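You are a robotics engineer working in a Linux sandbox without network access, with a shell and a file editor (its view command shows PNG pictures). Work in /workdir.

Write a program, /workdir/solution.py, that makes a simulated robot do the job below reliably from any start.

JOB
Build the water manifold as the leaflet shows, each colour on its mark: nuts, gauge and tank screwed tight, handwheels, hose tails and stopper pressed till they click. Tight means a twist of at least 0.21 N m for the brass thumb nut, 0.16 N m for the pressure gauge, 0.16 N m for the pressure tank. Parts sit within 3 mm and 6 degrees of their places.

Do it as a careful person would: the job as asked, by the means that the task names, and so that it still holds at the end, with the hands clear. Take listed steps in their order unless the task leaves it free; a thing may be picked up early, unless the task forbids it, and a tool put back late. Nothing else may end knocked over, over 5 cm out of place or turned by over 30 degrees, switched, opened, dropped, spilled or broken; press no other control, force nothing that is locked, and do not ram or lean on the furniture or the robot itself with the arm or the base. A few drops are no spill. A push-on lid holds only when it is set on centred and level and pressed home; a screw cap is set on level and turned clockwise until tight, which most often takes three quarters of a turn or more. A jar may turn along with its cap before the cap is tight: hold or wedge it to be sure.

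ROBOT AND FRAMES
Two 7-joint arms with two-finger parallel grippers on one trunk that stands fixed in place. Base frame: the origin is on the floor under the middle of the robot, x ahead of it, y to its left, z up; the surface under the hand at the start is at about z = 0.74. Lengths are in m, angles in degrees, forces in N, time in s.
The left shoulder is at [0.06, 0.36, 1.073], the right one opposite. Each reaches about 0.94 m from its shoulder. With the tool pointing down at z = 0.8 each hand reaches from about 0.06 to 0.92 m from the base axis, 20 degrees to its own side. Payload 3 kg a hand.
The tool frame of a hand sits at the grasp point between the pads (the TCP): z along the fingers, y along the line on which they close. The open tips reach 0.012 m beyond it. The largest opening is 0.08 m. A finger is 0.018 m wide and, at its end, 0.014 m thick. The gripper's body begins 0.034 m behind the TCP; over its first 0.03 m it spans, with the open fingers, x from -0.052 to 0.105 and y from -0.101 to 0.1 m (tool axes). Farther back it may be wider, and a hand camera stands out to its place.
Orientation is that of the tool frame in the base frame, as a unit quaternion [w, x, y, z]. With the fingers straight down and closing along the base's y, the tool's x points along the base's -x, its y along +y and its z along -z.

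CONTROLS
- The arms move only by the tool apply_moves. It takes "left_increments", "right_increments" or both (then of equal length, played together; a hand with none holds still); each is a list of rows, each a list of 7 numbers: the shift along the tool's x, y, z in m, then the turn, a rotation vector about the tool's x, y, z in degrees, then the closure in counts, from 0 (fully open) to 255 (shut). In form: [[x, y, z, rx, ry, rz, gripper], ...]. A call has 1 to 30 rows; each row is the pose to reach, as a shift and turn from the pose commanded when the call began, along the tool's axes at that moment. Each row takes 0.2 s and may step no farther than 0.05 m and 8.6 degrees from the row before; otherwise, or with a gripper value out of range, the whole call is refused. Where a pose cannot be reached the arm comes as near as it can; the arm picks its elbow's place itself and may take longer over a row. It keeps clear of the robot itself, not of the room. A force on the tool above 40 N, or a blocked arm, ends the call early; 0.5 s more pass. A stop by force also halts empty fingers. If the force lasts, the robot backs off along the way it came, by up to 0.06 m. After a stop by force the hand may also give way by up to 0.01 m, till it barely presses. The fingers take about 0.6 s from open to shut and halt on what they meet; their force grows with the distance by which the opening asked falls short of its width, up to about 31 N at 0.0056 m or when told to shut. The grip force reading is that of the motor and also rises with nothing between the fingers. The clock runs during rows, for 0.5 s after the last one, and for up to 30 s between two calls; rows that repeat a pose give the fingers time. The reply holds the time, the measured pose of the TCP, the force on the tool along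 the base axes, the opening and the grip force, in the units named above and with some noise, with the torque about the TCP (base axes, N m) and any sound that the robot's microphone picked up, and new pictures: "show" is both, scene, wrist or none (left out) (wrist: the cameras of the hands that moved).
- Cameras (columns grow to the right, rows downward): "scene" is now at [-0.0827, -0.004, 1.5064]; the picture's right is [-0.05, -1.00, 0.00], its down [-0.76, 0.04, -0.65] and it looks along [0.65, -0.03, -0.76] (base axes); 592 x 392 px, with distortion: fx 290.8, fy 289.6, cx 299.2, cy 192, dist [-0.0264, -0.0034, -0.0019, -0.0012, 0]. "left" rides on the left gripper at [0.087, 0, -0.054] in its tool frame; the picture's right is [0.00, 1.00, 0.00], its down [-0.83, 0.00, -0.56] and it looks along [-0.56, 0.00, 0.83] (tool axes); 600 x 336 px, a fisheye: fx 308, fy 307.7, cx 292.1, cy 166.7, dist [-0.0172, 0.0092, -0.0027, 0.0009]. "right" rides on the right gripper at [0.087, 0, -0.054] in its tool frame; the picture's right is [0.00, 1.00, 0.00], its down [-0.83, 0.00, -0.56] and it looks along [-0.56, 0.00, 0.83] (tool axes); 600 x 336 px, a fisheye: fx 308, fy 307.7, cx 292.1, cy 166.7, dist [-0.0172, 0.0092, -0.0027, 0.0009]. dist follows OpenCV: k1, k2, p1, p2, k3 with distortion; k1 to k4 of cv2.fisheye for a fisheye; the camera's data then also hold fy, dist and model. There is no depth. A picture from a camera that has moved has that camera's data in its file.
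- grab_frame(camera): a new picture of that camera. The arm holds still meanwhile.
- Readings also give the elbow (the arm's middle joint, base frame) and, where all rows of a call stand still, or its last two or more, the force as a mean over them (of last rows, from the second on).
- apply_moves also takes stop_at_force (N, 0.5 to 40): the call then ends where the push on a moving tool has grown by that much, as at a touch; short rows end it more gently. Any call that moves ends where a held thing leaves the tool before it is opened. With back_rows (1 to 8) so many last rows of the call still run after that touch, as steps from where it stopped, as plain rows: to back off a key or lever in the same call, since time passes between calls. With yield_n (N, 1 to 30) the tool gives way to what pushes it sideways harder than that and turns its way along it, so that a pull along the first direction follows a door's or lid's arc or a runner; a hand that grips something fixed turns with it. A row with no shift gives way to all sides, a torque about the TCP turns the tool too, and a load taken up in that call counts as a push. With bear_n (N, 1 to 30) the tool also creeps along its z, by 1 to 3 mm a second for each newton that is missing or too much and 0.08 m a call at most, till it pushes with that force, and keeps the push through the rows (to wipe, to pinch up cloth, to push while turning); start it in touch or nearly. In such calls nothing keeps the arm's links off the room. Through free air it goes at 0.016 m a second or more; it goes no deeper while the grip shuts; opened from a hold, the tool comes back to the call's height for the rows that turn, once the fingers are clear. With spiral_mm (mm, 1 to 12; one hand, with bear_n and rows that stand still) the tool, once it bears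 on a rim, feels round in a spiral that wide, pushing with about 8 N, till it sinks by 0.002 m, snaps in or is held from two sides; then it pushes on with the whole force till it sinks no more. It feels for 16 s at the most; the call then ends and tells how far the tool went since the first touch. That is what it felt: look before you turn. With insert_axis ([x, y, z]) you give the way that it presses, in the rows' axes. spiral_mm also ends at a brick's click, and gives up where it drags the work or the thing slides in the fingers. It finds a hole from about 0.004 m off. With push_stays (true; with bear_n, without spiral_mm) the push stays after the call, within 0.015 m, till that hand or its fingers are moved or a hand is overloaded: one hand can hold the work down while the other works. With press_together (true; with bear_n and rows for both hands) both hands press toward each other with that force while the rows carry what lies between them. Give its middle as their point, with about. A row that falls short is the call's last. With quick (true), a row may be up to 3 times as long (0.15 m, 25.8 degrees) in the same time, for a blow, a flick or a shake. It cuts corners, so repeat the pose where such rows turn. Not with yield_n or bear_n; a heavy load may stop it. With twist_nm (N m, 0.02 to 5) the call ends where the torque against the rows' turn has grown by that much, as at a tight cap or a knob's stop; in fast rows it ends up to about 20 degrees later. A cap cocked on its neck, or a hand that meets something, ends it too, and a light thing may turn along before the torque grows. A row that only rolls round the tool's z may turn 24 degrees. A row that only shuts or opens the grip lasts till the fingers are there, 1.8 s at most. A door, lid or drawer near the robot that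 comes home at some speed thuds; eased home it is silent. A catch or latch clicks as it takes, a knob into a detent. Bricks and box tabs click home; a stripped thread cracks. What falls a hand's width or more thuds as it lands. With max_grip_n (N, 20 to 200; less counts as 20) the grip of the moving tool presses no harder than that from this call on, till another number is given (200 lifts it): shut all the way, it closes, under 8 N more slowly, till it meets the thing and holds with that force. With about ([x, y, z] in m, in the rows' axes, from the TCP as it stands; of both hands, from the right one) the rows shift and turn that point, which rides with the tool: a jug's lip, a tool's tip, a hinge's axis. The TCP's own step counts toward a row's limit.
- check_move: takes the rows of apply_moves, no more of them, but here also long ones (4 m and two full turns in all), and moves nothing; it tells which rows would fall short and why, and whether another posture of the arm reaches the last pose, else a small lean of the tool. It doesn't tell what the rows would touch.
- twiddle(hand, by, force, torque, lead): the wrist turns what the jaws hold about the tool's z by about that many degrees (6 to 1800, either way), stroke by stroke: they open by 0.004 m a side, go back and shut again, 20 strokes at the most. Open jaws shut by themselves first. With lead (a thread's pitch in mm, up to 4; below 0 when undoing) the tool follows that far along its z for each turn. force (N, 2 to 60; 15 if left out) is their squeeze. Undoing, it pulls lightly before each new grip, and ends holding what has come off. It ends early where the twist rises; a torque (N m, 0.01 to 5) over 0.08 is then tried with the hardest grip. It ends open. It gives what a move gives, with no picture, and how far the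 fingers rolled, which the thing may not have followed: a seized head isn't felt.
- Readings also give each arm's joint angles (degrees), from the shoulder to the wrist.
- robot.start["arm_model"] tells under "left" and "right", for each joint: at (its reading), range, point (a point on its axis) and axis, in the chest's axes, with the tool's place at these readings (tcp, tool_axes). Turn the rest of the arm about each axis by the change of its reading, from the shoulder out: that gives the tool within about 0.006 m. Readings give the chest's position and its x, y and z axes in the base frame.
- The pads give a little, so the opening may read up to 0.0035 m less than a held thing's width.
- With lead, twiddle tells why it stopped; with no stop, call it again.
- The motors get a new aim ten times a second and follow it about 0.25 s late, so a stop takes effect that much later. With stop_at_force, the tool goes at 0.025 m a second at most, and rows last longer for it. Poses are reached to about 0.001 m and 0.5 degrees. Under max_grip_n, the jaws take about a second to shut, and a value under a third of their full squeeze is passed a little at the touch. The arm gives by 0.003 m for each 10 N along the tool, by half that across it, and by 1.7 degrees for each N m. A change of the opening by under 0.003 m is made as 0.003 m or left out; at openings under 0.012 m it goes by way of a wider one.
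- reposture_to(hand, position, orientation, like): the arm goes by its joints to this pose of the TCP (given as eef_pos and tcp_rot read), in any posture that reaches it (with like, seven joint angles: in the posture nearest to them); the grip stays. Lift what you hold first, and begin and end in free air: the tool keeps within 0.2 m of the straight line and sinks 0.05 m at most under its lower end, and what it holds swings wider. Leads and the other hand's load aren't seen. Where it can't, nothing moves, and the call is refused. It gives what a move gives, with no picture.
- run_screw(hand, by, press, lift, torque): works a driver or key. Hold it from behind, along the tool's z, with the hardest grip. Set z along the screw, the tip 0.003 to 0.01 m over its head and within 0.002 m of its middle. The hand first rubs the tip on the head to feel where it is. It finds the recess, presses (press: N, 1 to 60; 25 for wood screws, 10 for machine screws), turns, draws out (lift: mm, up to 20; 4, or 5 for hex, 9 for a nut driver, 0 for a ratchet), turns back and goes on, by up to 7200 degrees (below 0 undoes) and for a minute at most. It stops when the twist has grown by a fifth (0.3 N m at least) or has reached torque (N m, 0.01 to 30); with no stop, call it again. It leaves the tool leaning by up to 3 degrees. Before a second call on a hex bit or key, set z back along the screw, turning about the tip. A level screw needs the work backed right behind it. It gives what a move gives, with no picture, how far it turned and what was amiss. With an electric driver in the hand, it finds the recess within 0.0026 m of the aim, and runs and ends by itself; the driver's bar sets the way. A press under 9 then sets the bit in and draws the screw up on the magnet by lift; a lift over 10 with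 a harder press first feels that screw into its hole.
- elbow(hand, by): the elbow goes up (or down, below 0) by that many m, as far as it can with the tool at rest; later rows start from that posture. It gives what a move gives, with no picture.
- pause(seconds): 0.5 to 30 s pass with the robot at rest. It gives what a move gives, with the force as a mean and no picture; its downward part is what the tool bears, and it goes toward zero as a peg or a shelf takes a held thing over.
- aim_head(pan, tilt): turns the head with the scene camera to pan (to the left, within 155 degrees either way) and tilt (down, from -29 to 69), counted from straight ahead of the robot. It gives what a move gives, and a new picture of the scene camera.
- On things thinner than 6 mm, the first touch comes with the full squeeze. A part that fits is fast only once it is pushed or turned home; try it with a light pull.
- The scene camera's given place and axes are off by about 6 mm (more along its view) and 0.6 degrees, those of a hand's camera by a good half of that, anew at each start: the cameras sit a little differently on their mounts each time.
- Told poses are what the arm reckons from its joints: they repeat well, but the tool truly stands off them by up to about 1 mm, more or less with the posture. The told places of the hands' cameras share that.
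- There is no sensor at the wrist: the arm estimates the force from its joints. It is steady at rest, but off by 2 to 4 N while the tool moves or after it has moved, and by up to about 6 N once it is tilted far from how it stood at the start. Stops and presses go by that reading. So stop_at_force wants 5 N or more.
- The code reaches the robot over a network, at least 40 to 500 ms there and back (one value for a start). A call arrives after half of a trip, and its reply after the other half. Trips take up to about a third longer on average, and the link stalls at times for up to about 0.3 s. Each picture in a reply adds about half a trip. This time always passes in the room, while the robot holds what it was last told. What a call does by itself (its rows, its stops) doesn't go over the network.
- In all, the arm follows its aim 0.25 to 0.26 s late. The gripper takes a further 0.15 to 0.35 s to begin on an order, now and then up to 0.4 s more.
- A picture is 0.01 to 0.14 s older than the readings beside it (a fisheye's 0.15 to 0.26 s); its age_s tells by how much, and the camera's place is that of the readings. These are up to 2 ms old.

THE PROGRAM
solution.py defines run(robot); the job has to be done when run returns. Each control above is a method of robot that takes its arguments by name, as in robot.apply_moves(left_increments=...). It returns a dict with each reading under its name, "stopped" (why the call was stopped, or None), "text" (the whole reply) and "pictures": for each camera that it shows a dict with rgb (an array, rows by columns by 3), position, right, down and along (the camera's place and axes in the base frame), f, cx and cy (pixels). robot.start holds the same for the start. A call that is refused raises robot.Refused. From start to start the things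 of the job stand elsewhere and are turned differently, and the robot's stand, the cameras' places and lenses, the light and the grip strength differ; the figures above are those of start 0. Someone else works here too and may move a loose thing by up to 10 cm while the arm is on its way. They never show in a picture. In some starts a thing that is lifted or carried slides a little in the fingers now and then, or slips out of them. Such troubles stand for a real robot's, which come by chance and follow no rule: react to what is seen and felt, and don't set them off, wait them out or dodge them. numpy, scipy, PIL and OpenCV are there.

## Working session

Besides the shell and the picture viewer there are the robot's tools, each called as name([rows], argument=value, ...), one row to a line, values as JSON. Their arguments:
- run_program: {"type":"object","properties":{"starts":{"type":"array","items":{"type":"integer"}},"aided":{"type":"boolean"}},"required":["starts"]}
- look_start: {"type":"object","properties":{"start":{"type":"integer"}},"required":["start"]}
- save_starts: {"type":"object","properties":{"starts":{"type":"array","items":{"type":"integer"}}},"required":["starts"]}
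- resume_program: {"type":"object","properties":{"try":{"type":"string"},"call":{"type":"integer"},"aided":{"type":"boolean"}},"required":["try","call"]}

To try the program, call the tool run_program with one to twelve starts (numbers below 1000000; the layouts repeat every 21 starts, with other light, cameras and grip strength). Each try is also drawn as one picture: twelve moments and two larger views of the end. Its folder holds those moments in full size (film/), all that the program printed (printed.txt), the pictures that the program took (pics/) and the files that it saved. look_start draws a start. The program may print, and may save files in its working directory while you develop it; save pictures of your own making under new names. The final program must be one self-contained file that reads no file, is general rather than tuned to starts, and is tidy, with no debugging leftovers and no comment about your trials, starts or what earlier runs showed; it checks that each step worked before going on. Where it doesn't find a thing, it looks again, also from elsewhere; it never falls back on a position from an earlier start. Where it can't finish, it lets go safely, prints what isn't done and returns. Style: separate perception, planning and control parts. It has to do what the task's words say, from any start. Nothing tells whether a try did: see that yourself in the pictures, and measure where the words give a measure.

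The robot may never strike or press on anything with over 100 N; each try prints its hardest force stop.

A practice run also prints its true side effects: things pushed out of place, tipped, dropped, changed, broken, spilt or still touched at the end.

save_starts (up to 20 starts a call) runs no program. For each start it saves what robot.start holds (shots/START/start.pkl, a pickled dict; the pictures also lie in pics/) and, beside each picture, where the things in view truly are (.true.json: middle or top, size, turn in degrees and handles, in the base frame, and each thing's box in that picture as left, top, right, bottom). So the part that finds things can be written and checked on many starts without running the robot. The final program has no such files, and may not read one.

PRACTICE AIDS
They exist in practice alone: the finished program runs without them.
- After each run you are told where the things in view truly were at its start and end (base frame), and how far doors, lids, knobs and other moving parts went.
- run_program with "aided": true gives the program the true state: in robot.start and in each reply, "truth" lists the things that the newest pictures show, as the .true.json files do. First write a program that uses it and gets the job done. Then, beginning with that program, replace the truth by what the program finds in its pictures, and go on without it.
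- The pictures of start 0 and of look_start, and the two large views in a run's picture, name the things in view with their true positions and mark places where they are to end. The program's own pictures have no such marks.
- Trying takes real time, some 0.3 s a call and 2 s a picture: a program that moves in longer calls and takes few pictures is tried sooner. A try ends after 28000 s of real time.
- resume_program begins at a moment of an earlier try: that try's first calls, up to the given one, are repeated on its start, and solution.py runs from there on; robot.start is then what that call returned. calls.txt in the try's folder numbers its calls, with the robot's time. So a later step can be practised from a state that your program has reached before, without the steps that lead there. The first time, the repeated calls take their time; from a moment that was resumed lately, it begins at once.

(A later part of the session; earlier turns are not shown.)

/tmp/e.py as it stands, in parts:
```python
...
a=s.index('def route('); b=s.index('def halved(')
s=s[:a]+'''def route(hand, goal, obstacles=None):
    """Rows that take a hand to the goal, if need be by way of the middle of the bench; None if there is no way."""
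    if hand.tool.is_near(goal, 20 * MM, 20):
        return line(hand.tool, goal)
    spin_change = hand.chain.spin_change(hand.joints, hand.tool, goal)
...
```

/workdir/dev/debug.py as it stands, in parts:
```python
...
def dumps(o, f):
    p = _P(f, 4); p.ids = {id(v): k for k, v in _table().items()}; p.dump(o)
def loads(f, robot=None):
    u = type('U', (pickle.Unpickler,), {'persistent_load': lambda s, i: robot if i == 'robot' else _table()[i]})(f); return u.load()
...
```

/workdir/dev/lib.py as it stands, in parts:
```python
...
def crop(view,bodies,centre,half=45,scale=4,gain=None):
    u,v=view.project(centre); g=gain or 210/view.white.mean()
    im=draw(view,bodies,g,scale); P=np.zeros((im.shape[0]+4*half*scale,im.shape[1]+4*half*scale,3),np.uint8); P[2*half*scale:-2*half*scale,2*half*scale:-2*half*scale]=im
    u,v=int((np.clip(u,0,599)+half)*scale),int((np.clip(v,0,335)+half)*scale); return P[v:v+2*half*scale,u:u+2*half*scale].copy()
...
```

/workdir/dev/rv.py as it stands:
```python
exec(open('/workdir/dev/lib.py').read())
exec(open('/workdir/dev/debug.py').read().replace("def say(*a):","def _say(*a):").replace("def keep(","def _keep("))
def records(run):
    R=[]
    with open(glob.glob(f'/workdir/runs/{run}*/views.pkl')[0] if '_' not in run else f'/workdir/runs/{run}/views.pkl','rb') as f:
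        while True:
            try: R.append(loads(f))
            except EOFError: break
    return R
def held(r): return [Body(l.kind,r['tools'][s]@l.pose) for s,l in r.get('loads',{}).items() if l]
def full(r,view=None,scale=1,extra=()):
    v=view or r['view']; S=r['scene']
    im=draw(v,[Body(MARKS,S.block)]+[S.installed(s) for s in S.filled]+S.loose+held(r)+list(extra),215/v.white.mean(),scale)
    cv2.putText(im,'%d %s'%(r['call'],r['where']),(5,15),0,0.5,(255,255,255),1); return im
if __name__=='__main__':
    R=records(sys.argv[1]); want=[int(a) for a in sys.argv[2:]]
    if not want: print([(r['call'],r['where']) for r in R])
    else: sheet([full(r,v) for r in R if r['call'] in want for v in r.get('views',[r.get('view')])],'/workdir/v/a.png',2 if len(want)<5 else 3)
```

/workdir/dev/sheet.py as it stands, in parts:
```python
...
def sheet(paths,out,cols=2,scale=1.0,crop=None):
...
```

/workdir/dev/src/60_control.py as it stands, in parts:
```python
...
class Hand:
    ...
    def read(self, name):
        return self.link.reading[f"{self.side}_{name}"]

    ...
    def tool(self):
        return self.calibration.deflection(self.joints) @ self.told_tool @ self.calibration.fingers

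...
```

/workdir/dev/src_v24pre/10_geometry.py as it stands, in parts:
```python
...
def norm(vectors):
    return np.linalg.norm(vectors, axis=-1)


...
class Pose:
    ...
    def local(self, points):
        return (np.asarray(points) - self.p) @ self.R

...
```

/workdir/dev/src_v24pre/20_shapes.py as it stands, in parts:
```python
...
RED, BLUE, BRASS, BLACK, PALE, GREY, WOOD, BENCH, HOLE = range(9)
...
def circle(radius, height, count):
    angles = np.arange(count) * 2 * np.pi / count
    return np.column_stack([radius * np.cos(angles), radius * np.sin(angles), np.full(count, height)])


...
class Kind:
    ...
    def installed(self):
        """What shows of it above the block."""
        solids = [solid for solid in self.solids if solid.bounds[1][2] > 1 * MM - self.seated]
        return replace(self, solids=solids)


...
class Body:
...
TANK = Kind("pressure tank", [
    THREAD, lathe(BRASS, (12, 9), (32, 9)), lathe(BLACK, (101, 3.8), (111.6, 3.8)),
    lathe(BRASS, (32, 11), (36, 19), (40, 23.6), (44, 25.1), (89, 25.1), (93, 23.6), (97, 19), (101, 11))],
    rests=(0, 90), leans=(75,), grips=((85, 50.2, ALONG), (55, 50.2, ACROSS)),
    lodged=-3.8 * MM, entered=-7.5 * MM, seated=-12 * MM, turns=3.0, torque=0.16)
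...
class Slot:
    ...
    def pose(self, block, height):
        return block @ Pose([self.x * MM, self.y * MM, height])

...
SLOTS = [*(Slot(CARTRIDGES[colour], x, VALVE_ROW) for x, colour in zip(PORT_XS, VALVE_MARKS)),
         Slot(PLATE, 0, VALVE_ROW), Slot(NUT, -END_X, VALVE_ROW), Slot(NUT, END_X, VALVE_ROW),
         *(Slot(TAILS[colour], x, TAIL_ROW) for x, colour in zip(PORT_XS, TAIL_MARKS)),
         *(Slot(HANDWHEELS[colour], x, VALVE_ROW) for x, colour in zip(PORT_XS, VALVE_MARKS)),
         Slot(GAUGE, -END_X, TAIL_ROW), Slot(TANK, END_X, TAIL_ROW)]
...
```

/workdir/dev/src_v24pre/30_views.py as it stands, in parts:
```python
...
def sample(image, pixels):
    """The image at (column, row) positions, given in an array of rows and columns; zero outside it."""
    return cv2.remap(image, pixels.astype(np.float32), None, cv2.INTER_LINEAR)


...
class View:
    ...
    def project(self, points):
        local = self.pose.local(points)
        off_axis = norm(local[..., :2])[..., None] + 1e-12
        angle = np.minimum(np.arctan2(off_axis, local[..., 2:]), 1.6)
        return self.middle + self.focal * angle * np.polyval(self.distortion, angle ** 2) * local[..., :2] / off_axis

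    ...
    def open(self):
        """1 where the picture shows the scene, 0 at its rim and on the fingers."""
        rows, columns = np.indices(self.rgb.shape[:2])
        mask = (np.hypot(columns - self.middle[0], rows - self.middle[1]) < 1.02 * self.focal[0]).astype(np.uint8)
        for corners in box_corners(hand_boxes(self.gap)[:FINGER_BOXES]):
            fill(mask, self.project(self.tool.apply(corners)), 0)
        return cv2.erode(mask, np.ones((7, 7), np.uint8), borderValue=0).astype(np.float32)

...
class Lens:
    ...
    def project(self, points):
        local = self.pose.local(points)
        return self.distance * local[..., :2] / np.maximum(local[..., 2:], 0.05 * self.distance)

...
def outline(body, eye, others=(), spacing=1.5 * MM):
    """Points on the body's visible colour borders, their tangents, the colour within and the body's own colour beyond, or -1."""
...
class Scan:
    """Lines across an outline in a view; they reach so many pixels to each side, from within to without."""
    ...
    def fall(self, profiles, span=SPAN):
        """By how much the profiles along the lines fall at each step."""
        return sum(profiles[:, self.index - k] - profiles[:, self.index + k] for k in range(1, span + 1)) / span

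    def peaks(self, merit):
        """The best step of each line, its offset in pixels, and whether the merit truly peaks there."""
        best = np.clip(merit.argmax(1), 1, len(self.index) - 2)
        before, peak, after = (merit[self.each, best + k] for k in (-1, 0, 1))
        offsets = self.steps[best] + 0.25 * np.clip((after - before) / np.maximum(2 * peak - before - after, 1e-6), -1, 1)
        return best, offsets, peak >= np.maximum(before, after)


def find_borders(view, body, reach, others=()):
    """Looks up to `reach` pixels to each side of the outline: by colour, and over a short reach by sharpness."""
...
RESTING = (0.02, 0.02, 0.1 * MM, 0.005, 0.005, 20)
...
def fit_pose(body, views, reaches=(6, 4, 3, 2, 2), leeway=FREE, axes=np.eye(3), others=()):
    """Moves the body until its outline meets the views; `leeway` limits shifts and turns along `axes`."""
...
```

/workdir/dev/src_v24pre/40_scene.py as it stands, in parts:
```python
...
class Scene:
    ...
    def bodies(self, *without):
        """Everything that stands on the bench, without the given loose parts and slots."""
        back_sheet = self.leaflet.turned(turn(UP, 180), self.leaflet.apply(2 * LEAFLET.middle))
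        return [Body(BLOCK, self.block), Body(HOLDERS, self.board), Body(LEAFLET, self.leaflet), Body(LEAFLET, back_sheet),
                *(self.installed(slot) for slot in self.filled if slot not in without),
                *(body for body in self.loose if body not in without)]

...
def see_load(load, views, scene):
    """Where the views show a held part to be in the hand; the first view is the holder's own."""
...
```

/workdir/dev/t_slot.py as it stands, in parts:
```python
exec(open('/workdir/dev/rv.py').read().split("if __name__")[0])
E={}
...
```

```bash
cd /workdir; awk '$1>=540 && $1<=550' runs/024_start61/calls.log | cut -c1-300; awk '$1>=506 && $1<=513' runs/023_start22/calls.log | cut -c1-300;  awk '$1>=572 && $1<=580' runs/024_start79/calls.log | cut -c1-300; awk '$1>=530 && $1<=539' runs/024_start57/calls.log | cut -c1-300
```

```text
540 1210.3 2547 l apply_moves 17 {} [0.5241, -0.2195, 0.9077] spin 4.2 tilt 0.3 gap 0.0474 F [0.0, -0.2, 0.8] T [0.13, 0.1, -0.14] q [44.3, 45.2, 9.7, 75.8, -7.8, 59.4, 59.5] elb [0.252, 0.1531, 1.2381]  []
541 1212.7 2550 l apply_moves 2 {} [0.5259, -0.2198, 0.8892] spin 4.4 tilt 0.3 gap 0.0474 F [0.7, 1.8, 1.2] T [-0.03, 0.17, -0.15] q [44.6, 47.2, 9.3, 75.1, -8.2, 58.5, 59.6] elb [0.2549, 0.149, 1.228]  []
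542 1213.8 2552 l apply_moves 2 {} [0.5265, -0.221, 0.8893] spin 4.4 tilt 0.3 gap 0.0474 F [1.2, 2.7, 1.9] T [-0.2, 0.15, -0.16] q [44.7, 47.5, 9.3, 74.5, -8.3, 58.8, 59.6] elb [0.2551, 0.1481, 1.226]  []
543 1214.9 2553 l apply_moves 2 {} [0.5263, -0.231, 0.8889] spin 4.4 tilt 0.2 gap 0.0474 F [2.6, 1.1, 2.2] T [-0.08, 0.29, -0.17] q [45.4, 49.3, 9.3, 71.4, -8.3, 60.2, 60.0] elb [0.256, 0.1421, 1.218]  []
544 1217.3 2556 l apply_moves 8 {'stop_at_force': 7} [0.5265, -0.2323, 0.8836] spin 4.4 tilt 0.3 gap 0.0474 F [1.6, 2.1, 7.4] T [0.07, 0.42, -0.11] q [45.6, 50.0, 9.2, 70.8, -8.4, 60.0, 60.0] elb [0.257, 0.1411, 1.214]  []
545 1218.4 2559 l apply_moves 2 {} [0.5259, -0.2318, 0.8897] spin 4.4 tilt 0.2 gap 0.0474 F [0.7, 1.4, 0.4] T [0.01, 0.07, -0.24] q [45.5, 49.3, 9.3, 71.1, -8.3, 60.3, 60.0] elb [0.2561, 0.1419, 1.2169]  []
546 1219.6 2560 l apply_moves 2 {} [0.5252, -0.2198, 0.8887] spin 4.4 tilt 0.3 gap 0.0474 F [0.2, -0.1, -0.6] T [0.27, 0.09, -0.2] q [44.7, 47.2, 9.3, 75.1, -8.2, 58.5, 59.6] elb [0.2548, 0.1488, 1.228]  []
547 1220.7 2563 l apply_moves 2 {} [0.5266, -0.2209, 0.8894] spin 4.4 tilt 0.3 gap 0.0474 F [0.0, 0.0, -0.2] T [0.16, 0.09, -0.2] q [44.7, 47.5, 9.3, 74.5, -8.2, 58.8, 59.6] elb [0.255, 0.1479, 1.227]  []
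548 1223.2 2567 l apply_moves 10 {'stop_at_force': 7} [0.5267, -0.2202, 0.8763] spin 4.4 tilt 0.4 gap 0.0474 F [0.2, 3.3, 0.5] T [-0.18, -0.03, -0.1] q [44.8, 48.4, 9.1, 74.8, -8.3, 57.6, 59.6] elb [0.257, 0.1461, 1.222] stopped in row 9 (left hand): the force on the tool changed by as much as was a
549 1228.6 2579 l apply_moves 23 {'twist_nm': 0.35} [0.5234, -0.2208, 0.8755] spin -166.0 tilt 0.4 gap 0.0474 F [-1.5, -3.3, 2.8] T [0.13, 0.2, -0.07] q [26.4, 54.2, 36.3, 74.8, -32.9, 61.3, -99.1] elb [0.303, 0.1851, 1.2039]  []
550 1230.5 2585 l apply_moves 6 {'stop_at_force': 6} [0.5234, -0.2207, 0.8755] spin -166.0 tilt 0.4 gap 0.0474 F [0.9, -6.6, 0.2] T [0.05, 0.14, -0.09] q [26.4, 54.1, 36.4, 74.9, -32.9, 61.2, -99.1] elb [0.303, 0.1851, 1.2039]  []
506 1123.3 2074 l apply_moves 3 {} [0.6095, -0.1141, 0.8919] spin 16.4 tilt 2.4 gap 0.0477 F [0.2, 0.1, -1.1] T [-0.21, -0.1, -0.01] q [41.8, 43.6, -2.0, 80.1, 3.9, 57.8, 54.6] elb [0.2691, 0.177, 1.245]  []
507 1124.8 2076 l apply_moves 2 {} [0.6099, -0.1137, 0.8877] spin 16.3 tilt 1.8 gap 0.0477 F [-1.4, 1.3, 0.8] T [-0.33, -0.21, -0.03] q [42.0, 43.6, -2.1, 80.9, 3.7, 56.4, 54.7] elb [0.2682, 0.177, 1.245]  []
508 1125.9 2077 l apply_moves 2 {} [0.6097, -0.1251, 0.8887] spin 16.4 tilt 2.1 gap 0.0477 F [0.5, 2.2, 0.5] T [-0.25, 0.08, -0.16] q [42.6, 45.2, -2.0, 77.7, 3.5, 58.4, 55.6] elb [0.2702, 0.1711, 1.237]  []
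509 1128.2 2080 l apply_moves 8 {'stop_at_force': 7} [0.6102, -0.1248, 0.8818] spin 16.3 tilt 1.8 gap 0.0477 F [-1.3, 3.0, 6.9] T [-0.14, 0.16, -0.01] q [42.5, 45.8, -2.0, 77.9, 3.6, 57.4, 55.5] elb [0.2711, 0.1698, 1.2341]  []
510 1129.4 2081 l apply_moves 2 {} [0.6101, -0.1244, 0.8873] spin 16.3 tilt 1.8 gap 0.0477 F [-0.4, 1.4, 0.4] T [-0.3, -0.08, -0.13] q [42.5, 45.1, -1.9, 78.3, 3.6, 57.5, 55.5] elb [0.27, 0.172, 1.2381]  []
511 1130.5 2082 l apply_moves 2 {} [0.6097, -0.114, 0.8879] spin 16.4 tilt 2.5 gap 0.0477 F [2.3, 0.8, 0.0] T [-0.28, 0.18, 0.01] q [41.8, 43.9, -1.9, 80.1, 3.9, 57.6, 54.6] elb [0.27, 0.1761, 1.2432]  []
512 1133.0 2086 l apply_moves 9 {'stop_at_force': 7} [0.61, -0.1135, 0.8742] spin 16.4 tilt 1.8 gap 0.0477 F [0.1, 0.8, -0.8] T [-0.31, 0.0, 0.01] q [42.0, 44.7, -2.0, 81.0, 3.6, 55.3, 54.8] elb [0.2709, 0.1741, 1.239] stopped in row 9 (left hand): the force on the tool changed by as much as was ask
513 1138.2 2095 l apply_moves 23 {'twist_nm': 0.35} [0.6131, -0.1127, 0.8737] spin -153.8 tilt 1.8 gap 0.0477 F [-5.2, 8.0, 0.4] T [-0.17, -0.05, -0.2] q [21.0, 47.9, 26.4, 81.2, -25.4, 56.1, -99.7] elb [0.3119, 0.224, 1.23]  []
572 1220.5 2610 r apply_moves 23 {} [0.4723, -0.1607, 0.9055] spin 155.6 tilt 0.4 gap 0.0468 F [0.7, -1.2, 1.1] T [-0.09, 0.02, -0.04] q [23.3, 1.2, 2.5, 145.5, 0.4, 33.0, -130.2] elb [0.1399, -0.3219, 1.387]  []
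573 1222.0 2613 r apply_moves 2 {} [0.4728, -0.1588, 0.9017] spin 155.6 tilt 0.7 gap 0.0468 F [1.3, -0.6, 1.3] T [-0.07, 0.17, -0.24] q [23.5, 1.9, 2.6, 145.2, -1.4, 32.8, -128.3] elb [0.1439, -0.3188, 1.3861]  []
574 1223.1 2614 r apply_moves 2 {} [0.4739, -0.1694, 0.9025] spin 155.6 tilt 0.7 gap 0.0468 F [2.7, -1.1, 1.6] T [-0.14, 0.31, -0.25] q [22.8, 1.3, 2.0, 145.9, -1.3, 32.8, -129.7] elb [0.1411, -0.3231, 1.3869]  []
575 1225.4 2619 r apply_moves 8 {'stop_at_force': 7} [0.4735, -0.1698, 0.8909] spin 155.6 tilt 0.7 gap 0.0468 F [2.0, 0.1, 1.1] T [-0.1, 0.26, -0.17] q [22.7, 2.9, 2.0, 146.1, -1.5, 30.9, -129.5] elb [0.149, -0.319, 1.384]  []
576 1226.5 2621 r apply_moves 2 {} [0.4734, -0.1701, 0.9015] spin 155.6 tilt 0.9 gap 0.0468 F [1.8, -0.2, 1.1] T [-0.32, 0.21, -0.18] q [22.7, 1.2, 2.1, 146.3, -1.5, 31.9, -129.5] elb [0.1409, -0.3231, 1.387]  []
577 1227.5 2623 r apply_moves 2 {} [0.4733, -0.1594, 0.9013] spin 155.6 tilt 0.6 gap 0.0468 F [1.5, -2.0, 1.1] T [0.18, 0.2, -0.15] q [23.3, 2.0, 2.7, 145.1, -1.4, 32.9, -128.4] elb [0.1439, -0.3201, 1.3861]  []
578 1229.7 2627 r apply_moves 9 {'stop_at_force': 7} [0.4736, -0.1585, 0.8907] spin 155.6 tilt 0.6 gap 0.0468 F [1.8, -1.2, 1.9] T [-0.05, 0.13, -0.16] q [23.2, 3.6, 2.8, 145.2, -1.7, 31.1, -128.1] elb [0.1521, -0.3158, 1.3831] stopped in row 8 (right hand): the force on the tool changed by as much 
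579 1235.7 2641 r apply_moves 23 {'twist_nm': 0.35} [0.4715, -0.1611, 0.8898] spin -14.3 tilt 0.8 gap 0.0468 F [1.9, 0.7, 1.5] T [-0.12, 0.2, -0.08] q [28.5, 3.4, -2.8, 145.5, 1.6, 31.4, 38.6] elb [0.1509, -0.3152, 1.3839]  []
580 1237.6 2643 r apply_moves 6 {'stop_at_force': 6} [0.4711, -0.1613, 0.8945] spin -14.3 tilt 0.6 gap 0.0468 F [3.4, -0.6, 0.5] T [0.05, 0.22, -0.29] q [28.5, 2.7, -2.8, 145.5, 1.4, 32.2, 38.8] elb [0.1472, -0.3169, 1.3849]  []
530 1181.2 2405 r apply_moves 24 {} [0.5425, -0.2853, 0.9045] spin 161.2 tilt 0.3 gap 0.0475 F [-1.1, -0.2, 0.8] T [0.16, 0.2, 0.25] q [-0.1, 5.7, 8.7, 139.4, -1.1, 35.1, -151.6] elb [0.1731, -0.3478, 1.379]  []
531 1182.9 2408 r apply_moves 2 {} [0.5429, -0.2867, 0.8884] spin 161.1 tilt 0.3 gap 0.0475 F [0.0, 1.0, 0.7] T [0.1, 0.35, 0.14] q [0.1, 7.9, 8.4, 139.7, -2.6, 32.6, -150.6] elb [0.184, -0.348, 1.375]  []
532 1184.1 2410 r apply_moves 2 {} [0.5436, -0.2879, 0.8874] spin 161.2 tilt 0.3 gap 0.0475 F [0.2, 1.0, 1.8] T [0.0, 0.28, 0.15] q [-0.2, 8.0, 8.4, 139.8, -2.1, 32.1, -151.3] elb [0.1851, -0.348, 1.3752]  []
533 1185.3 2412 r apply_moves 2 {} [0.5435, -0.2981, 0.8889] spin 161.2 tilt 0.3 gap 0.0475 F [-0.4, 1.7, -0.7] T [-0.1, 0.26, 0.0] q [-0.9, 7.6, 8.0, 140.1, -1.8, 32.2, -152.6] elb [0.1831, -0.3499, 1.3751]  []
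534 1187.5 2416 r apply_moves 9 {'stop_at_force': 7} [0.5435, -0.2981, 0.8823] spin 161.2 tilt 0.5 gap 0.0475 F [-0.5, -0.1, 1.1] T [0.16, 0.19, 0.12] q [-0.7, 8.6, 7.8, 139.8, -3.1, 31.9, -151.5] elb [0.188, -0.3501, 1.373] stopped in row 7 (right hand): the force on the tool changed by as much as 
535 1188.8 2418 r apply_moves 2 {} [0.5425, -0.2973, 0.8858] spin 161.2 tilt 0.4 gap 0.0475 F [-0.2, -0.1, 0.2] T [0.19, 0.09, 0.22] q [-0.7, 7.8, 7.9, 140.4, -2.8, 31.6, -151.6] elb [0.1841, -0.3501, 1.375]  []
536 1190.0 2420 r apply_moves 2 {} [0.5413, -0.2869, 0.8863] spin 161.2 tilt 0.3 gap 0.0475 F [0.0, -1.6, 0.5] T [0.34, 0.3, 0.13] q [-0.2, 7.9, 8.6, 140.2, -2.1, 31.8, -151.1] elb [0.1839, -0.3481, 1.3748]  []
537 1191.8 2423 r apply_moves 9 {'stop_at_force': 7} [0.5419, -0.2867, 0.8818] spin 161.2 tilt 0.1 gap 0.0475 F [0.3, 0.3, 1.6] T [-0.08, 0.4, 0.29] q [-0.2, 8.6, 8.6, 140.0, -2.3, 31.5, -150.9] elb [0.188, -0.348, 1.3732] stopped in row 6 (right hand): the force on the tool changed by as much as wa
538 1193.6 2428 r apply_moves 7 {'stop_at_force': 13} [0.5427, -0.2869, 0.8819] spin 161.2 tilt 0.1 gap 0.0475 F [-0.3, 0.3, 0.9] T [0.06, 0.28, 0.34] q [-0.2, 8.7, 8.6, 139.8, -2.4, 31.5, -150.9] elb [0.1889, -0.3481, 1.3731] stopped in row 5 (right hand): the force on the tool changed by as much a
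539 1195.0 2433 r apply_moves 3 {} [0.5419, -0.2871, 0.8819] spin 161.2 tilt 0.1 gap 0.0475 F [0.2, 0.7, 0.3] T [-0.01, 0.21, 0.32] q [-0.3, 8.6, 8.6, 140.0, -2.3, 31.4, -150.9] elb [0.1878, -0.3479, 1.3731]  []
```

```bash
cd /workdir; export OMP_NUM_THREADS=1; cat > /tmp/t.py <<'EOF'
exec(open('/workdir/dev/rv.py').read().split("if __name__")[0])
ims=[]
for name,call in (('024_start57',530),('024_start57',611),('023_start44',522),('024_start79',572),('023_start73',560),('023_start25',555)):
    r=[r for r in records(name) if r['call']==call][0]
    v=r['view']; load=r['loads'][v.side]; S=r['scene']; S.hands=[]
    l2=see_load(load,[v],S); b=Body(TANK,v.tool@l2.pose)
    sc=2
    im=cv2.resize(np.clip(v.rgb[:,:,::-1]*float(210/v.white.mean()),0,255).astype(np.uint8),None,fx=sc,fy=sc,interpolation=cv2.INTER_CUBIC)
    pts,tan,wi,be=outline(b,v.pose.p,S.bodies())
    scan=Scan(v,pts,tan,2); shown=sample(v.open, scan.lines[:, [scan.SPAN - 2, scan.lines.shape[1] // 2, 1 - scan.SPAN]]).min(1) > 0.9
    B=find_borders(v,b,2,S.bodies())
    for (u,w),o,wt in zip((v.project(pts[shown])+0.5)*sc-0.5,B.offsets,B.weights):
        cv2.circle(im,(int(u),int(w)),2,(0,255,0) if wt>0.3 and abs(o)<1 else (0,255,255) if wt>0.3 else (0,0,255),-1)
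    im=im[110*sc:,190*sc:390*sc].copy()
    cv2.putText(im,'%s %d %.1f %.1f t%.1f'%(name[2:].replace('start',''),r['call'],l2.pose.p[0]*1000,l2.pose.p[2]*1000,np.degrees(l2.pose.z[0])),(3,14),0,0.45,(255,255,255),1)
    ims.append(im)
sheet(ims,'/workdir/v/a.png',3)
EOF
python3 /tmp/t.py
```

```text
(no output)
```

View /workdir/v/a.png

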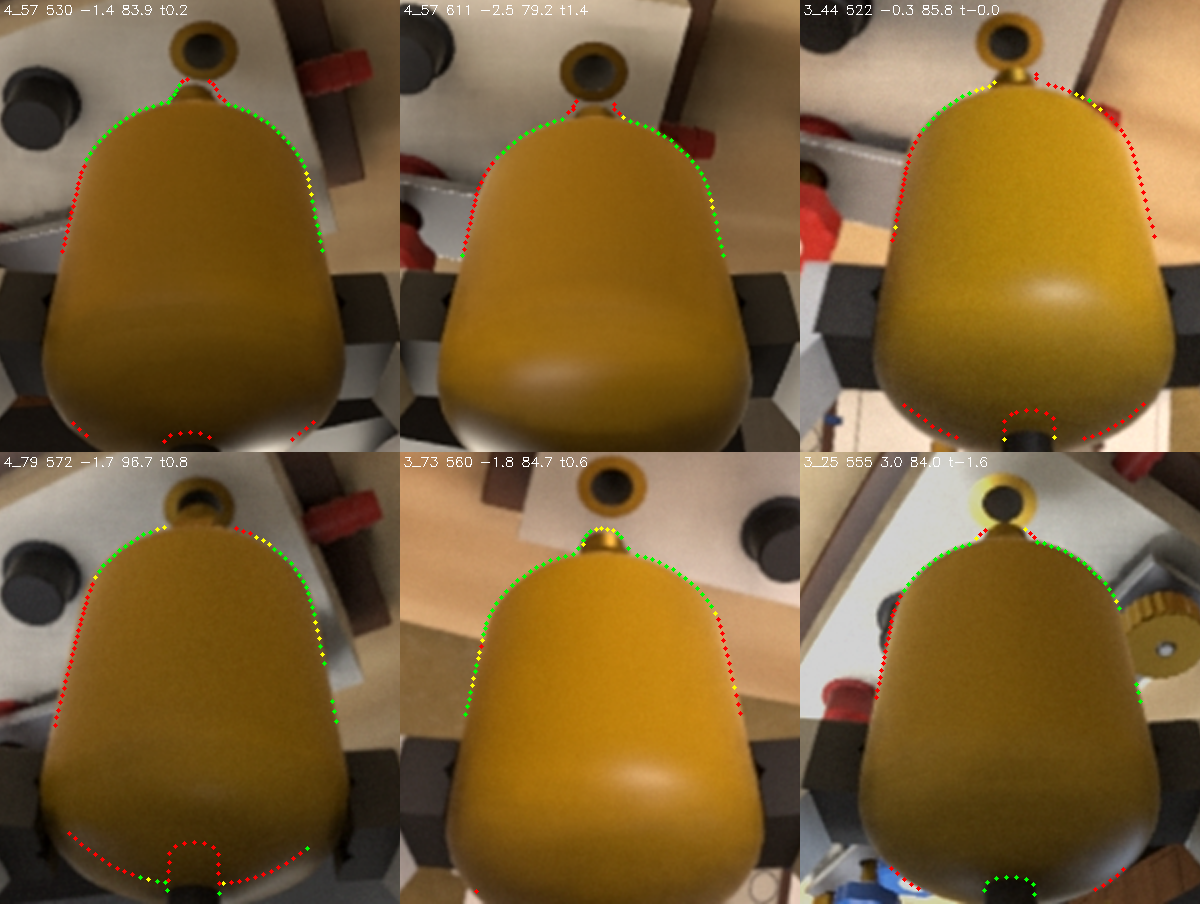

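```bash
cd /workdir; export OMP_NUM_THREADS=1; cat > /tmp/collect.py <<'EOF'
exec(open('/workdir/dev/rv.py').read().split("if __name__")[0])
import re
out=dict(inst=[],lying=[],hand=[])
for run in sorted(glob.glob('/workdir/runs/01[78]_start*')+glob.glob('/workdir/runs/02[34]_start*')):
    name=os.path.basename(run)
    try: R=records(name)
    except Exception as e: print(name,e); continue
    log=open(run+'/log.txt').read()
    if 'pressure tank at' not in log or 'pull rise' not in log.split('===== pressure tank')[-1]: continue
    r=R[-1]
    if r['where']=='finish/inspect': out['inst'].append((name,r))
    for r in R:
        if r['where']=='fetch/hover' and r['body'].kind is TANK: out['lying'].append((name,r))
        if r['where'] in ('seat/hover','seat/line_up') and any(l and l.kind is TANK for l in r['loads'].values()): out['hand'].append((name,r))
print({k:len(v) for k,v in out.items()})
dumps(out,open('/workdir/dev/tankviews.pkl','wb'))
EOF
python3 /tmp/collect.py; cat > /tmp/t.py <<'EOF'
exec(open('/workdir/dev/rv.py').read().split("if __name__")[0])
D=loads(open('/workdir/dev/tankviews.pkl','rb'))
def resid(v,b,others):
    pts,tan,wi,be=outline(b,v.pose.p,others)
    scan=Scan(v,pts,tan,4); shown=sample(v.open, scan.lines[:, [scan.SPAN - 2, scan.lines.shape[1] // 2, 1 - scan.SPAN]]).min(1) > 0.9
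    sh=sample(v.shades,scan.lines); m=norm(scan.fall(sh,2)); best,off,pk=scan.peaks(m)
    ok=shown&pk&(m[scan.each,best]>20)
    return b.pose.local(pts)[ok,2]*1000,(off/norm(scan.slopes)*1000)[ok],wi[ok]
for key in ('inst','lying'):
    H,O,W=[],[],[]; ims=[]
    for name,r in D[key]:
        v=r['view']; S=r['scene']; S.hands=[]
        if key=='inst': b=Body(TANK,SLOTS[-1].pose(S.block,TANK.seated)); others=[S.installed(s) for s in S.filled[:-1]]
        else: others=[]; b=fit_pose(r['body'],[v],(6,4,3,2,2),RESTING).body
        h,o,w=resid(v,b,others); H+=list(h); O+=list(o); W+=list(w)
        if len(ims)<3: ims.append(crop(v,[b],b.centre,half=100,scale=2))
    H,O,W=map(np.array,(H,O,W)); print(key)
    for lo,hi in ((0,12),(12,31),(31,33),(33,35),(35,37),(37,39),(39,41),(41,43),(43,46),(46,60),(60,87),(87,90),(90,92),(92,94),(94,96),(96,98),(98,100),(100,102),(102,111),(111,113)):
        for c in (BRASS,BLACK):
            k=(H>=lo)&(H<hi)&(W==c)
            if k.sum()>8: print(lo,hi,c,k.sum(),np.percentile(O[k],[25,50,75]).round(2))
    D[key+'im']=ims
sheet(D['instim']+D['lyingim'],'/workdir/v/a.png',3)
EOF
python3 /tmp/t.py
```

```text
{'inst': 20, 'lying': 25, 'hand': 36}
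inst
39 41 2 212 [-0.11  0.03  0.15]
41 43 2 15 [-0.15 -0.    0.14]
43 46 2 456 [-0.34 -0.1   0.07]
46 60 2 157 [-0.62 -0.29  0.06]
60 87 2 352 [-0.6  -0.3   0.03]
87 90 2 244 [-0.67 -0.41 -0.06]
90 92 2 25 [-0.46 -0.29 -0.01]
92 94 2 492 [-0.32  0.09  0.41]
100 102 3 129 [-1.3  -1.15 -0.81]
102 111 3 174 [-0.26 -0.02  0.22]
111 113 3 151 [-0.48 -0.28 -0.06]
lying
0 12 2 258 [-0.59 -0.16  0.06]
12 31 2 250 [-0.42  0.03  0.44]
35 37 2 147 [-0.47 -0.23  0.05]
37 39 2 43 [-0.08  0.04  0.34]
39 41 2 205 [-0.37 -0.06  0.18]
41 43 2 51 [-0.32 -0.07  0.15]
43 46 2 157 [-0.36 -0.15  0.07]
46 60 2 259 [-0.33 -0.16  0.03]
60 87 2 491 [-0.39 -0.23 -0.04]
87 90 2 234 [-0.61 -0.37 -0.17]
90 92 2 32 [-0.5  -0.34 -0.14]
92 94 2 531 [-0.57 -0.32 -0.04]
102 111 3 9 [-0.17 -0.07  0.11]
```

View /workdir/v/a.png

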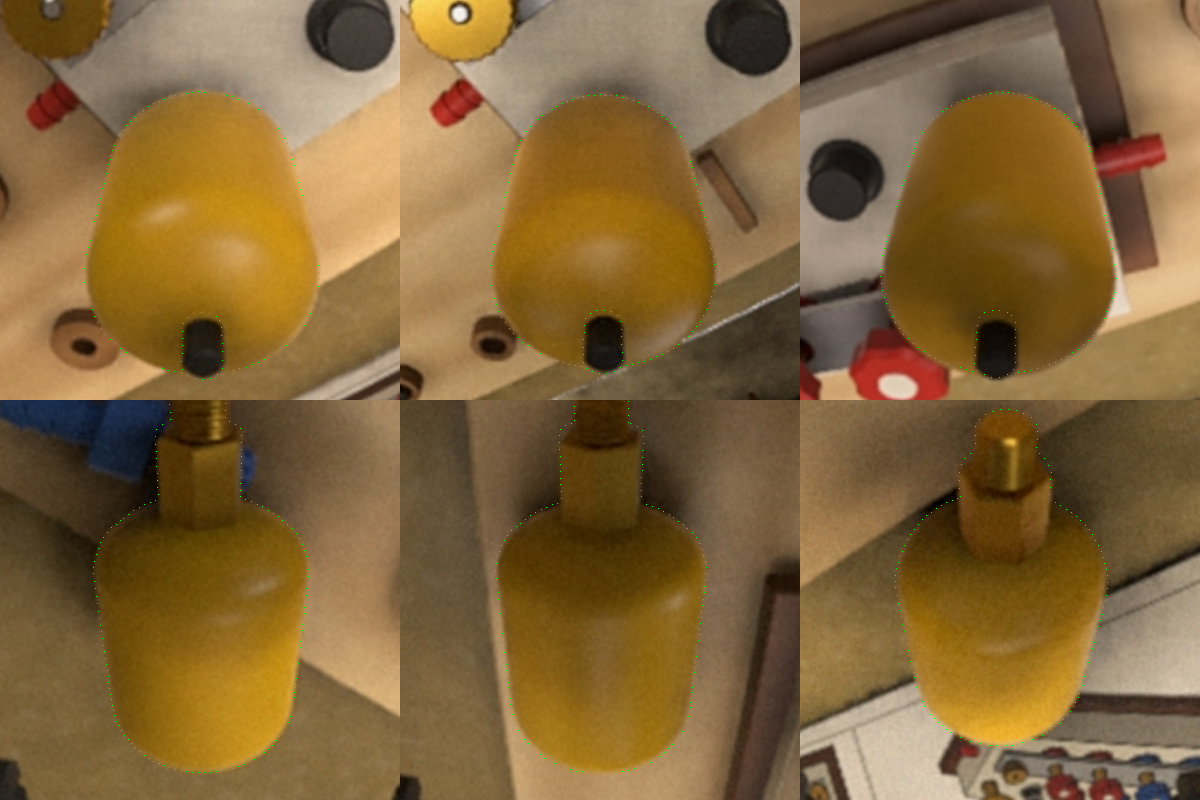

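```bash
cd /workdir; export OMP_NUM_THREADS=1; awk '$1>=46 && $1<=72' runs/024_start79/log.txt | cut -c1-200; awk '$1>=418 && $1<=440' runs/024_start56/log.txt | cut -c1-200;  awk '$1>=420 && $1<=424' runs/024_start56/calls.log | cut -c1-260; awk '$1>=503 && $1<=530' runs/024_start61/log.txt | cut -c1-200; awk '$1>=509 && $1<=513' runs/024_start61/calls.log | cut -c1-260; python3 dev/rv.py 024_start79 56 60
```

```text
  46    63 fingers left [ 2.13  0.   -0.38]
  46    63 fingers right [0.05 0.   1.59]
  46    63 survey agreement 0.95 [ 0.44 -0.02  0.8 ] -89.79399324056
  46    63 board 0.56
  46    63 leaflet 0.86
  46    63 plate 0.82 0.88 [ 0.31 -0.02  0.76] 0.17059382306808785
  46    63 scene: keeper plate [310 -22 760] t0 y-90 | pressure tank [583  -5 773] t90 y-121 | pressure gauge [550 187 775] t0 y-52 | blue hose tail [ 483 -288  759] t90 y75 | red hose tail [269 167 7
  46    63 ===== blue cartridge at -78 mm along the block real 156
  46    63 aim L blue cartridge t0 y70 (0.290 -0.217 0.794) spin -30 tilt 0 open 27 cost 11
  48    97 confirm blue cartridge ag 0.92 share 0.74 shift [-0.63  0.3  -0.01]
  48    97 pick L blue cartridge t0 y164 (0.289 -0.216 0.794) spin -15 tilt 0 open 27 cost 10
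  54   106 aim L  (0.411 0.056 0.819) spin 18 tilt 0 open 25 cost 2
  56   110 load blue cartridge firm 0.99 slid 0.73 ag 0.33 n 34 was [ 0.05  0.   44.51] [ 0.  0. -1.] is [17.97  0.76 55.38] [-0.36  0.01 -0.93]
  56   110 block ag 0.91 n 343 [ 0.09 -0.59 -0.58] -0.15
  57   111 SETBACK the arm did not get to its pose
  64   123 block ag 0.95 n 1015 [-0.52  0.96  0.27] 0.19
  64   123 scene: keeper plate [310 -22 760] t0 y-90 | pressure tank [583  -5 773] t90 y-121 | pressure gauge [550 187 775] t0 y-52 | blue hose tail [ 483 -288  759] t90 y75 | red hose tail [269 167 7
  64   123 aim L  (0.411 0.056 0.819) spin -102 tilt 0 open 25 cost 3
  68   131 load blue cartridge firm 0.90 slid 0.50 ag 0.61 n 62 was [ 0.05  0.   44.51] [ 0.  0. -1.] is [16.7  -2.01 61.47] [-0.34 -0.01 -0.94]
  68   131 block ag 0.99 n 235 [ 0.97  0.19 -0.4 ] -0.07
  69   133 load blue cartridge firm 0.29 slid 0.27 ag 0.92 n 98 was [16.7  -2.01 61.47] [-0.34 -0.01 -0.94] is [18.44 -1.89 61.49] [-0.38 -0.01 -0.92]
  69   133 block ag 0.90 n 266 [-0.08 -0.48  0.04] -0.01
  70   134 height 4.1 entered -24.0 off [ 0.06 -0.58]
  71   138 height -23.7 entered -24.0 off [ 0.17 -0.63]
  71   138 height -23.7 entered -24.0 off [ 0.17 -0.63]
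  71   138 height -23.7 entered -24.0 off [ 0.17 -0.63]
  72   140 aim L  (0.412 0.056 0.847) spin -150 tilt 0 open 0 cost 1
 421   880 aim R  (0.425 0.012 0.845) spin 55 tilt 0 open 47 cost 2
 423   882    > apply_moves {} stopped in row 5 (right hand): the held thing left the tool; the commanded pose is now the measured one []
 423   882 SETBACK the blue handwheel slipped out of the hand
 428   886 block ag 0.86 n 202 [-0.01  0.52  1.  ] 0.08
 428   886 scene: pressure tank [577 -34 774] t91 y-125 | pressure gauge [632 301 765] t0 y106 | red handwheel [330 263 757] t0 y119 | red handwheel [357 385 757] t0 y61 | blue handwheel [ 565 -393  7
 428   886 aim R blue handwheel t0 y-146 (0.565 -0.393 0.767) spin 45 tilt 0 open 49 cost 7
 430   891 confirm blue handwheel ag 0.76 share 0.94 shift [-0.33  0.01  0.  ]
 430   891 pick R blue handwheel t0 y-147 (0.564 -0.393 0.767) spin 45 tilt 0 open 49 cost 6
 435   899 aim R  (0.426 0.014 0.846) spin 108 tilt 0 open 47 cost 2
 437   902 load blue handwheel firm 0.32 slid 0.32 ag 0.88 n 42 was [-0.25 -0.   16.77] [-0.  0. -1.] is [-0.05 -0.4  16.86] [-0.02 -0.   -1.  ]
 437   902 block ag 0.86 n 126 [ 0.16 -0.28 -0.9 ] -0.15
 438   904 height 40.8 entered 29.3 off [0.32 0.28]
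 439   906 height 29.9 entered 29.3 off [0.35 0.28]
 439   906 height 29.9 entered 29.3 off [0.35 0.28]
 439   906 height 29.9 entered 29.3 off [0.35 0.28]
 440   908 aim R  (0.426 0.014 0.854) spin 110 tilt 0 open 0 cost 2
420 878.3 2085 r apply_moves 2 {'max_grip_n': 200} [0.6186, -0.4146, 0.762] spin -1.1 tilt 30.9 gap 0.0326 F [-0.6, -3.4, 1.1] T [0.34, -0.31, -0.15] q [23.9, 53.6, -34.2, 93.6, 25.4, 74.0, -19.5] elb [0.3478, -0.2829, 1.2061]  []
421 879.7 2087 r apply_moves 4 {} [0.6193, -0.4146, 0.7918] spin -1.1 tilt 30.9 gap 0.0326 F [-1.9, -1.6, -1.5] T [0.18, -0.11, -0.02] q [24.7, 50.2, -35.2, 94.5, 23.8, 76.1, -19.1] elb [0.3401, -0.2841, 1.2231]  []
423 881.6 2092 r apply_moves 16 {} [0.5599, -0.2877, 0.8458] spin 12.6 tilt 21.7 gap 0.0 F [-0.7, -2.0, 0.1] T [0.29, -0.1, -0.12] q [41.2, 29.0, -35.1, 118.6, 21.7, 61.5, -20.6] elb [0.2509, -0.256, 1.3169] stopped in row 5 (right hand): the held thing left t
424 883.0 2093 r apply_moves 4 {} [0.5787, -0.2883, 0.8917] spin 12.5 tilt 21.9 gap 0.0 F [0.3, -4.1, 0.9] T [0.4, -0.04, -0.13] q [40.8, 26.2, -36.2, 114.1, 18.7, 67.9, -18.7] elb [0.2429, -0.267, 1.327]  []
 505  1138 confirm pressure tank ag 0.82 share 0.91 shift [-0.49  0.41 -0.03]
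 505  1138 pick R pressure tank t91 y-7 (0.615 -0.318 0.776) spin -7 tilt 15 open 66 cost 25
 510  1149 aim R  (0.420 0.000 0.950) spin 90 tilt 46 open 60 cost 0
 512  1152    > apply_moves {} stopped in row 4 (right hand): the held thing left the tool; the commanded pose is now the measured one []
 512  1152 SETBACK the pressure tank slipped out of the hand
 517  1158 block ag 0.89 n 330 [0.46 0.19 0.02] 0.04
 517  1158 scene: pressure tank [ 627 -250  774] t92 y-57 MISSING []
 517  1158 aim R pressure tank t92 y-57 (0.626 -0.250 0.774) spin -57 tilt 0 open 66 cost 23
 519  1167 confirm pressure tank ag 0.76 share 0.94 shift [-0.06  0.53 -0.03]
 519  1167 pick R pressure tank t93 y-57 (0.627 -0.249 0.775) spin -57 tilt 0 open 66 cost 21
 525  1178 aim R  (0.420 0.000 0.950) spin 90 tilt 47 open 60 cost 0
509 1147.7 2454 r apply_moves 2 {'max_grip_n': 200} [0.6146, -0.3206, 0.7764] spin -7.4 tilt 15.4 gap 0.0488 F [-1.8, 0.1, 1.1] T [0.05, -0.32, -0.01] q [-14.1, 35.1, 20.2, 118.3, -43.4, 40.4, 47.1] elb [0.305, -0.3921, 1.2868]  []
510 1149.3 2457 r apply_moves 4 {} [0.6149, -0.3211, 0.8065] spin -7.4 tilt 15.4 gap 0.0488 F [-0.2, -0.2, -1.8] T [0.13, -0.02, -0.07] q [-15.2, 31.1, 21.9, 119.6, -40.4, 42.6, 44.6] elb [0.2891, -0.3899, 1.3039]  []
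512 1151.5 2460 r apply_moves 5 {} [0.6157, -0.3217, 0.9566] spin -7.4 tilt 15.3 gap 0.0 F [-1.3, -0.1, 0.1] T [0.11, -0.13, -0.08] q [-19.0, 13.7, 27.7, 119.7, -25.3, 55.9, 31.4] elb [0.2099, -0.3709, 1.3629] stopped in row 4 (right hand): the held thing left
513 1153.0 2463 r apply_moves 4 {} [0.6177, -0.3087, 1.005] spin -7.4 tilt 15.3 gap 0.0 F [-1.2, 0.5, 0.1] T [0.14, -0.22, -0.02] q [-18.3, 10.1, 28.7, 116.5, -21.8, 61.9, 29.2] elb [0.1932, -0.3619, 1.3709]  []
```

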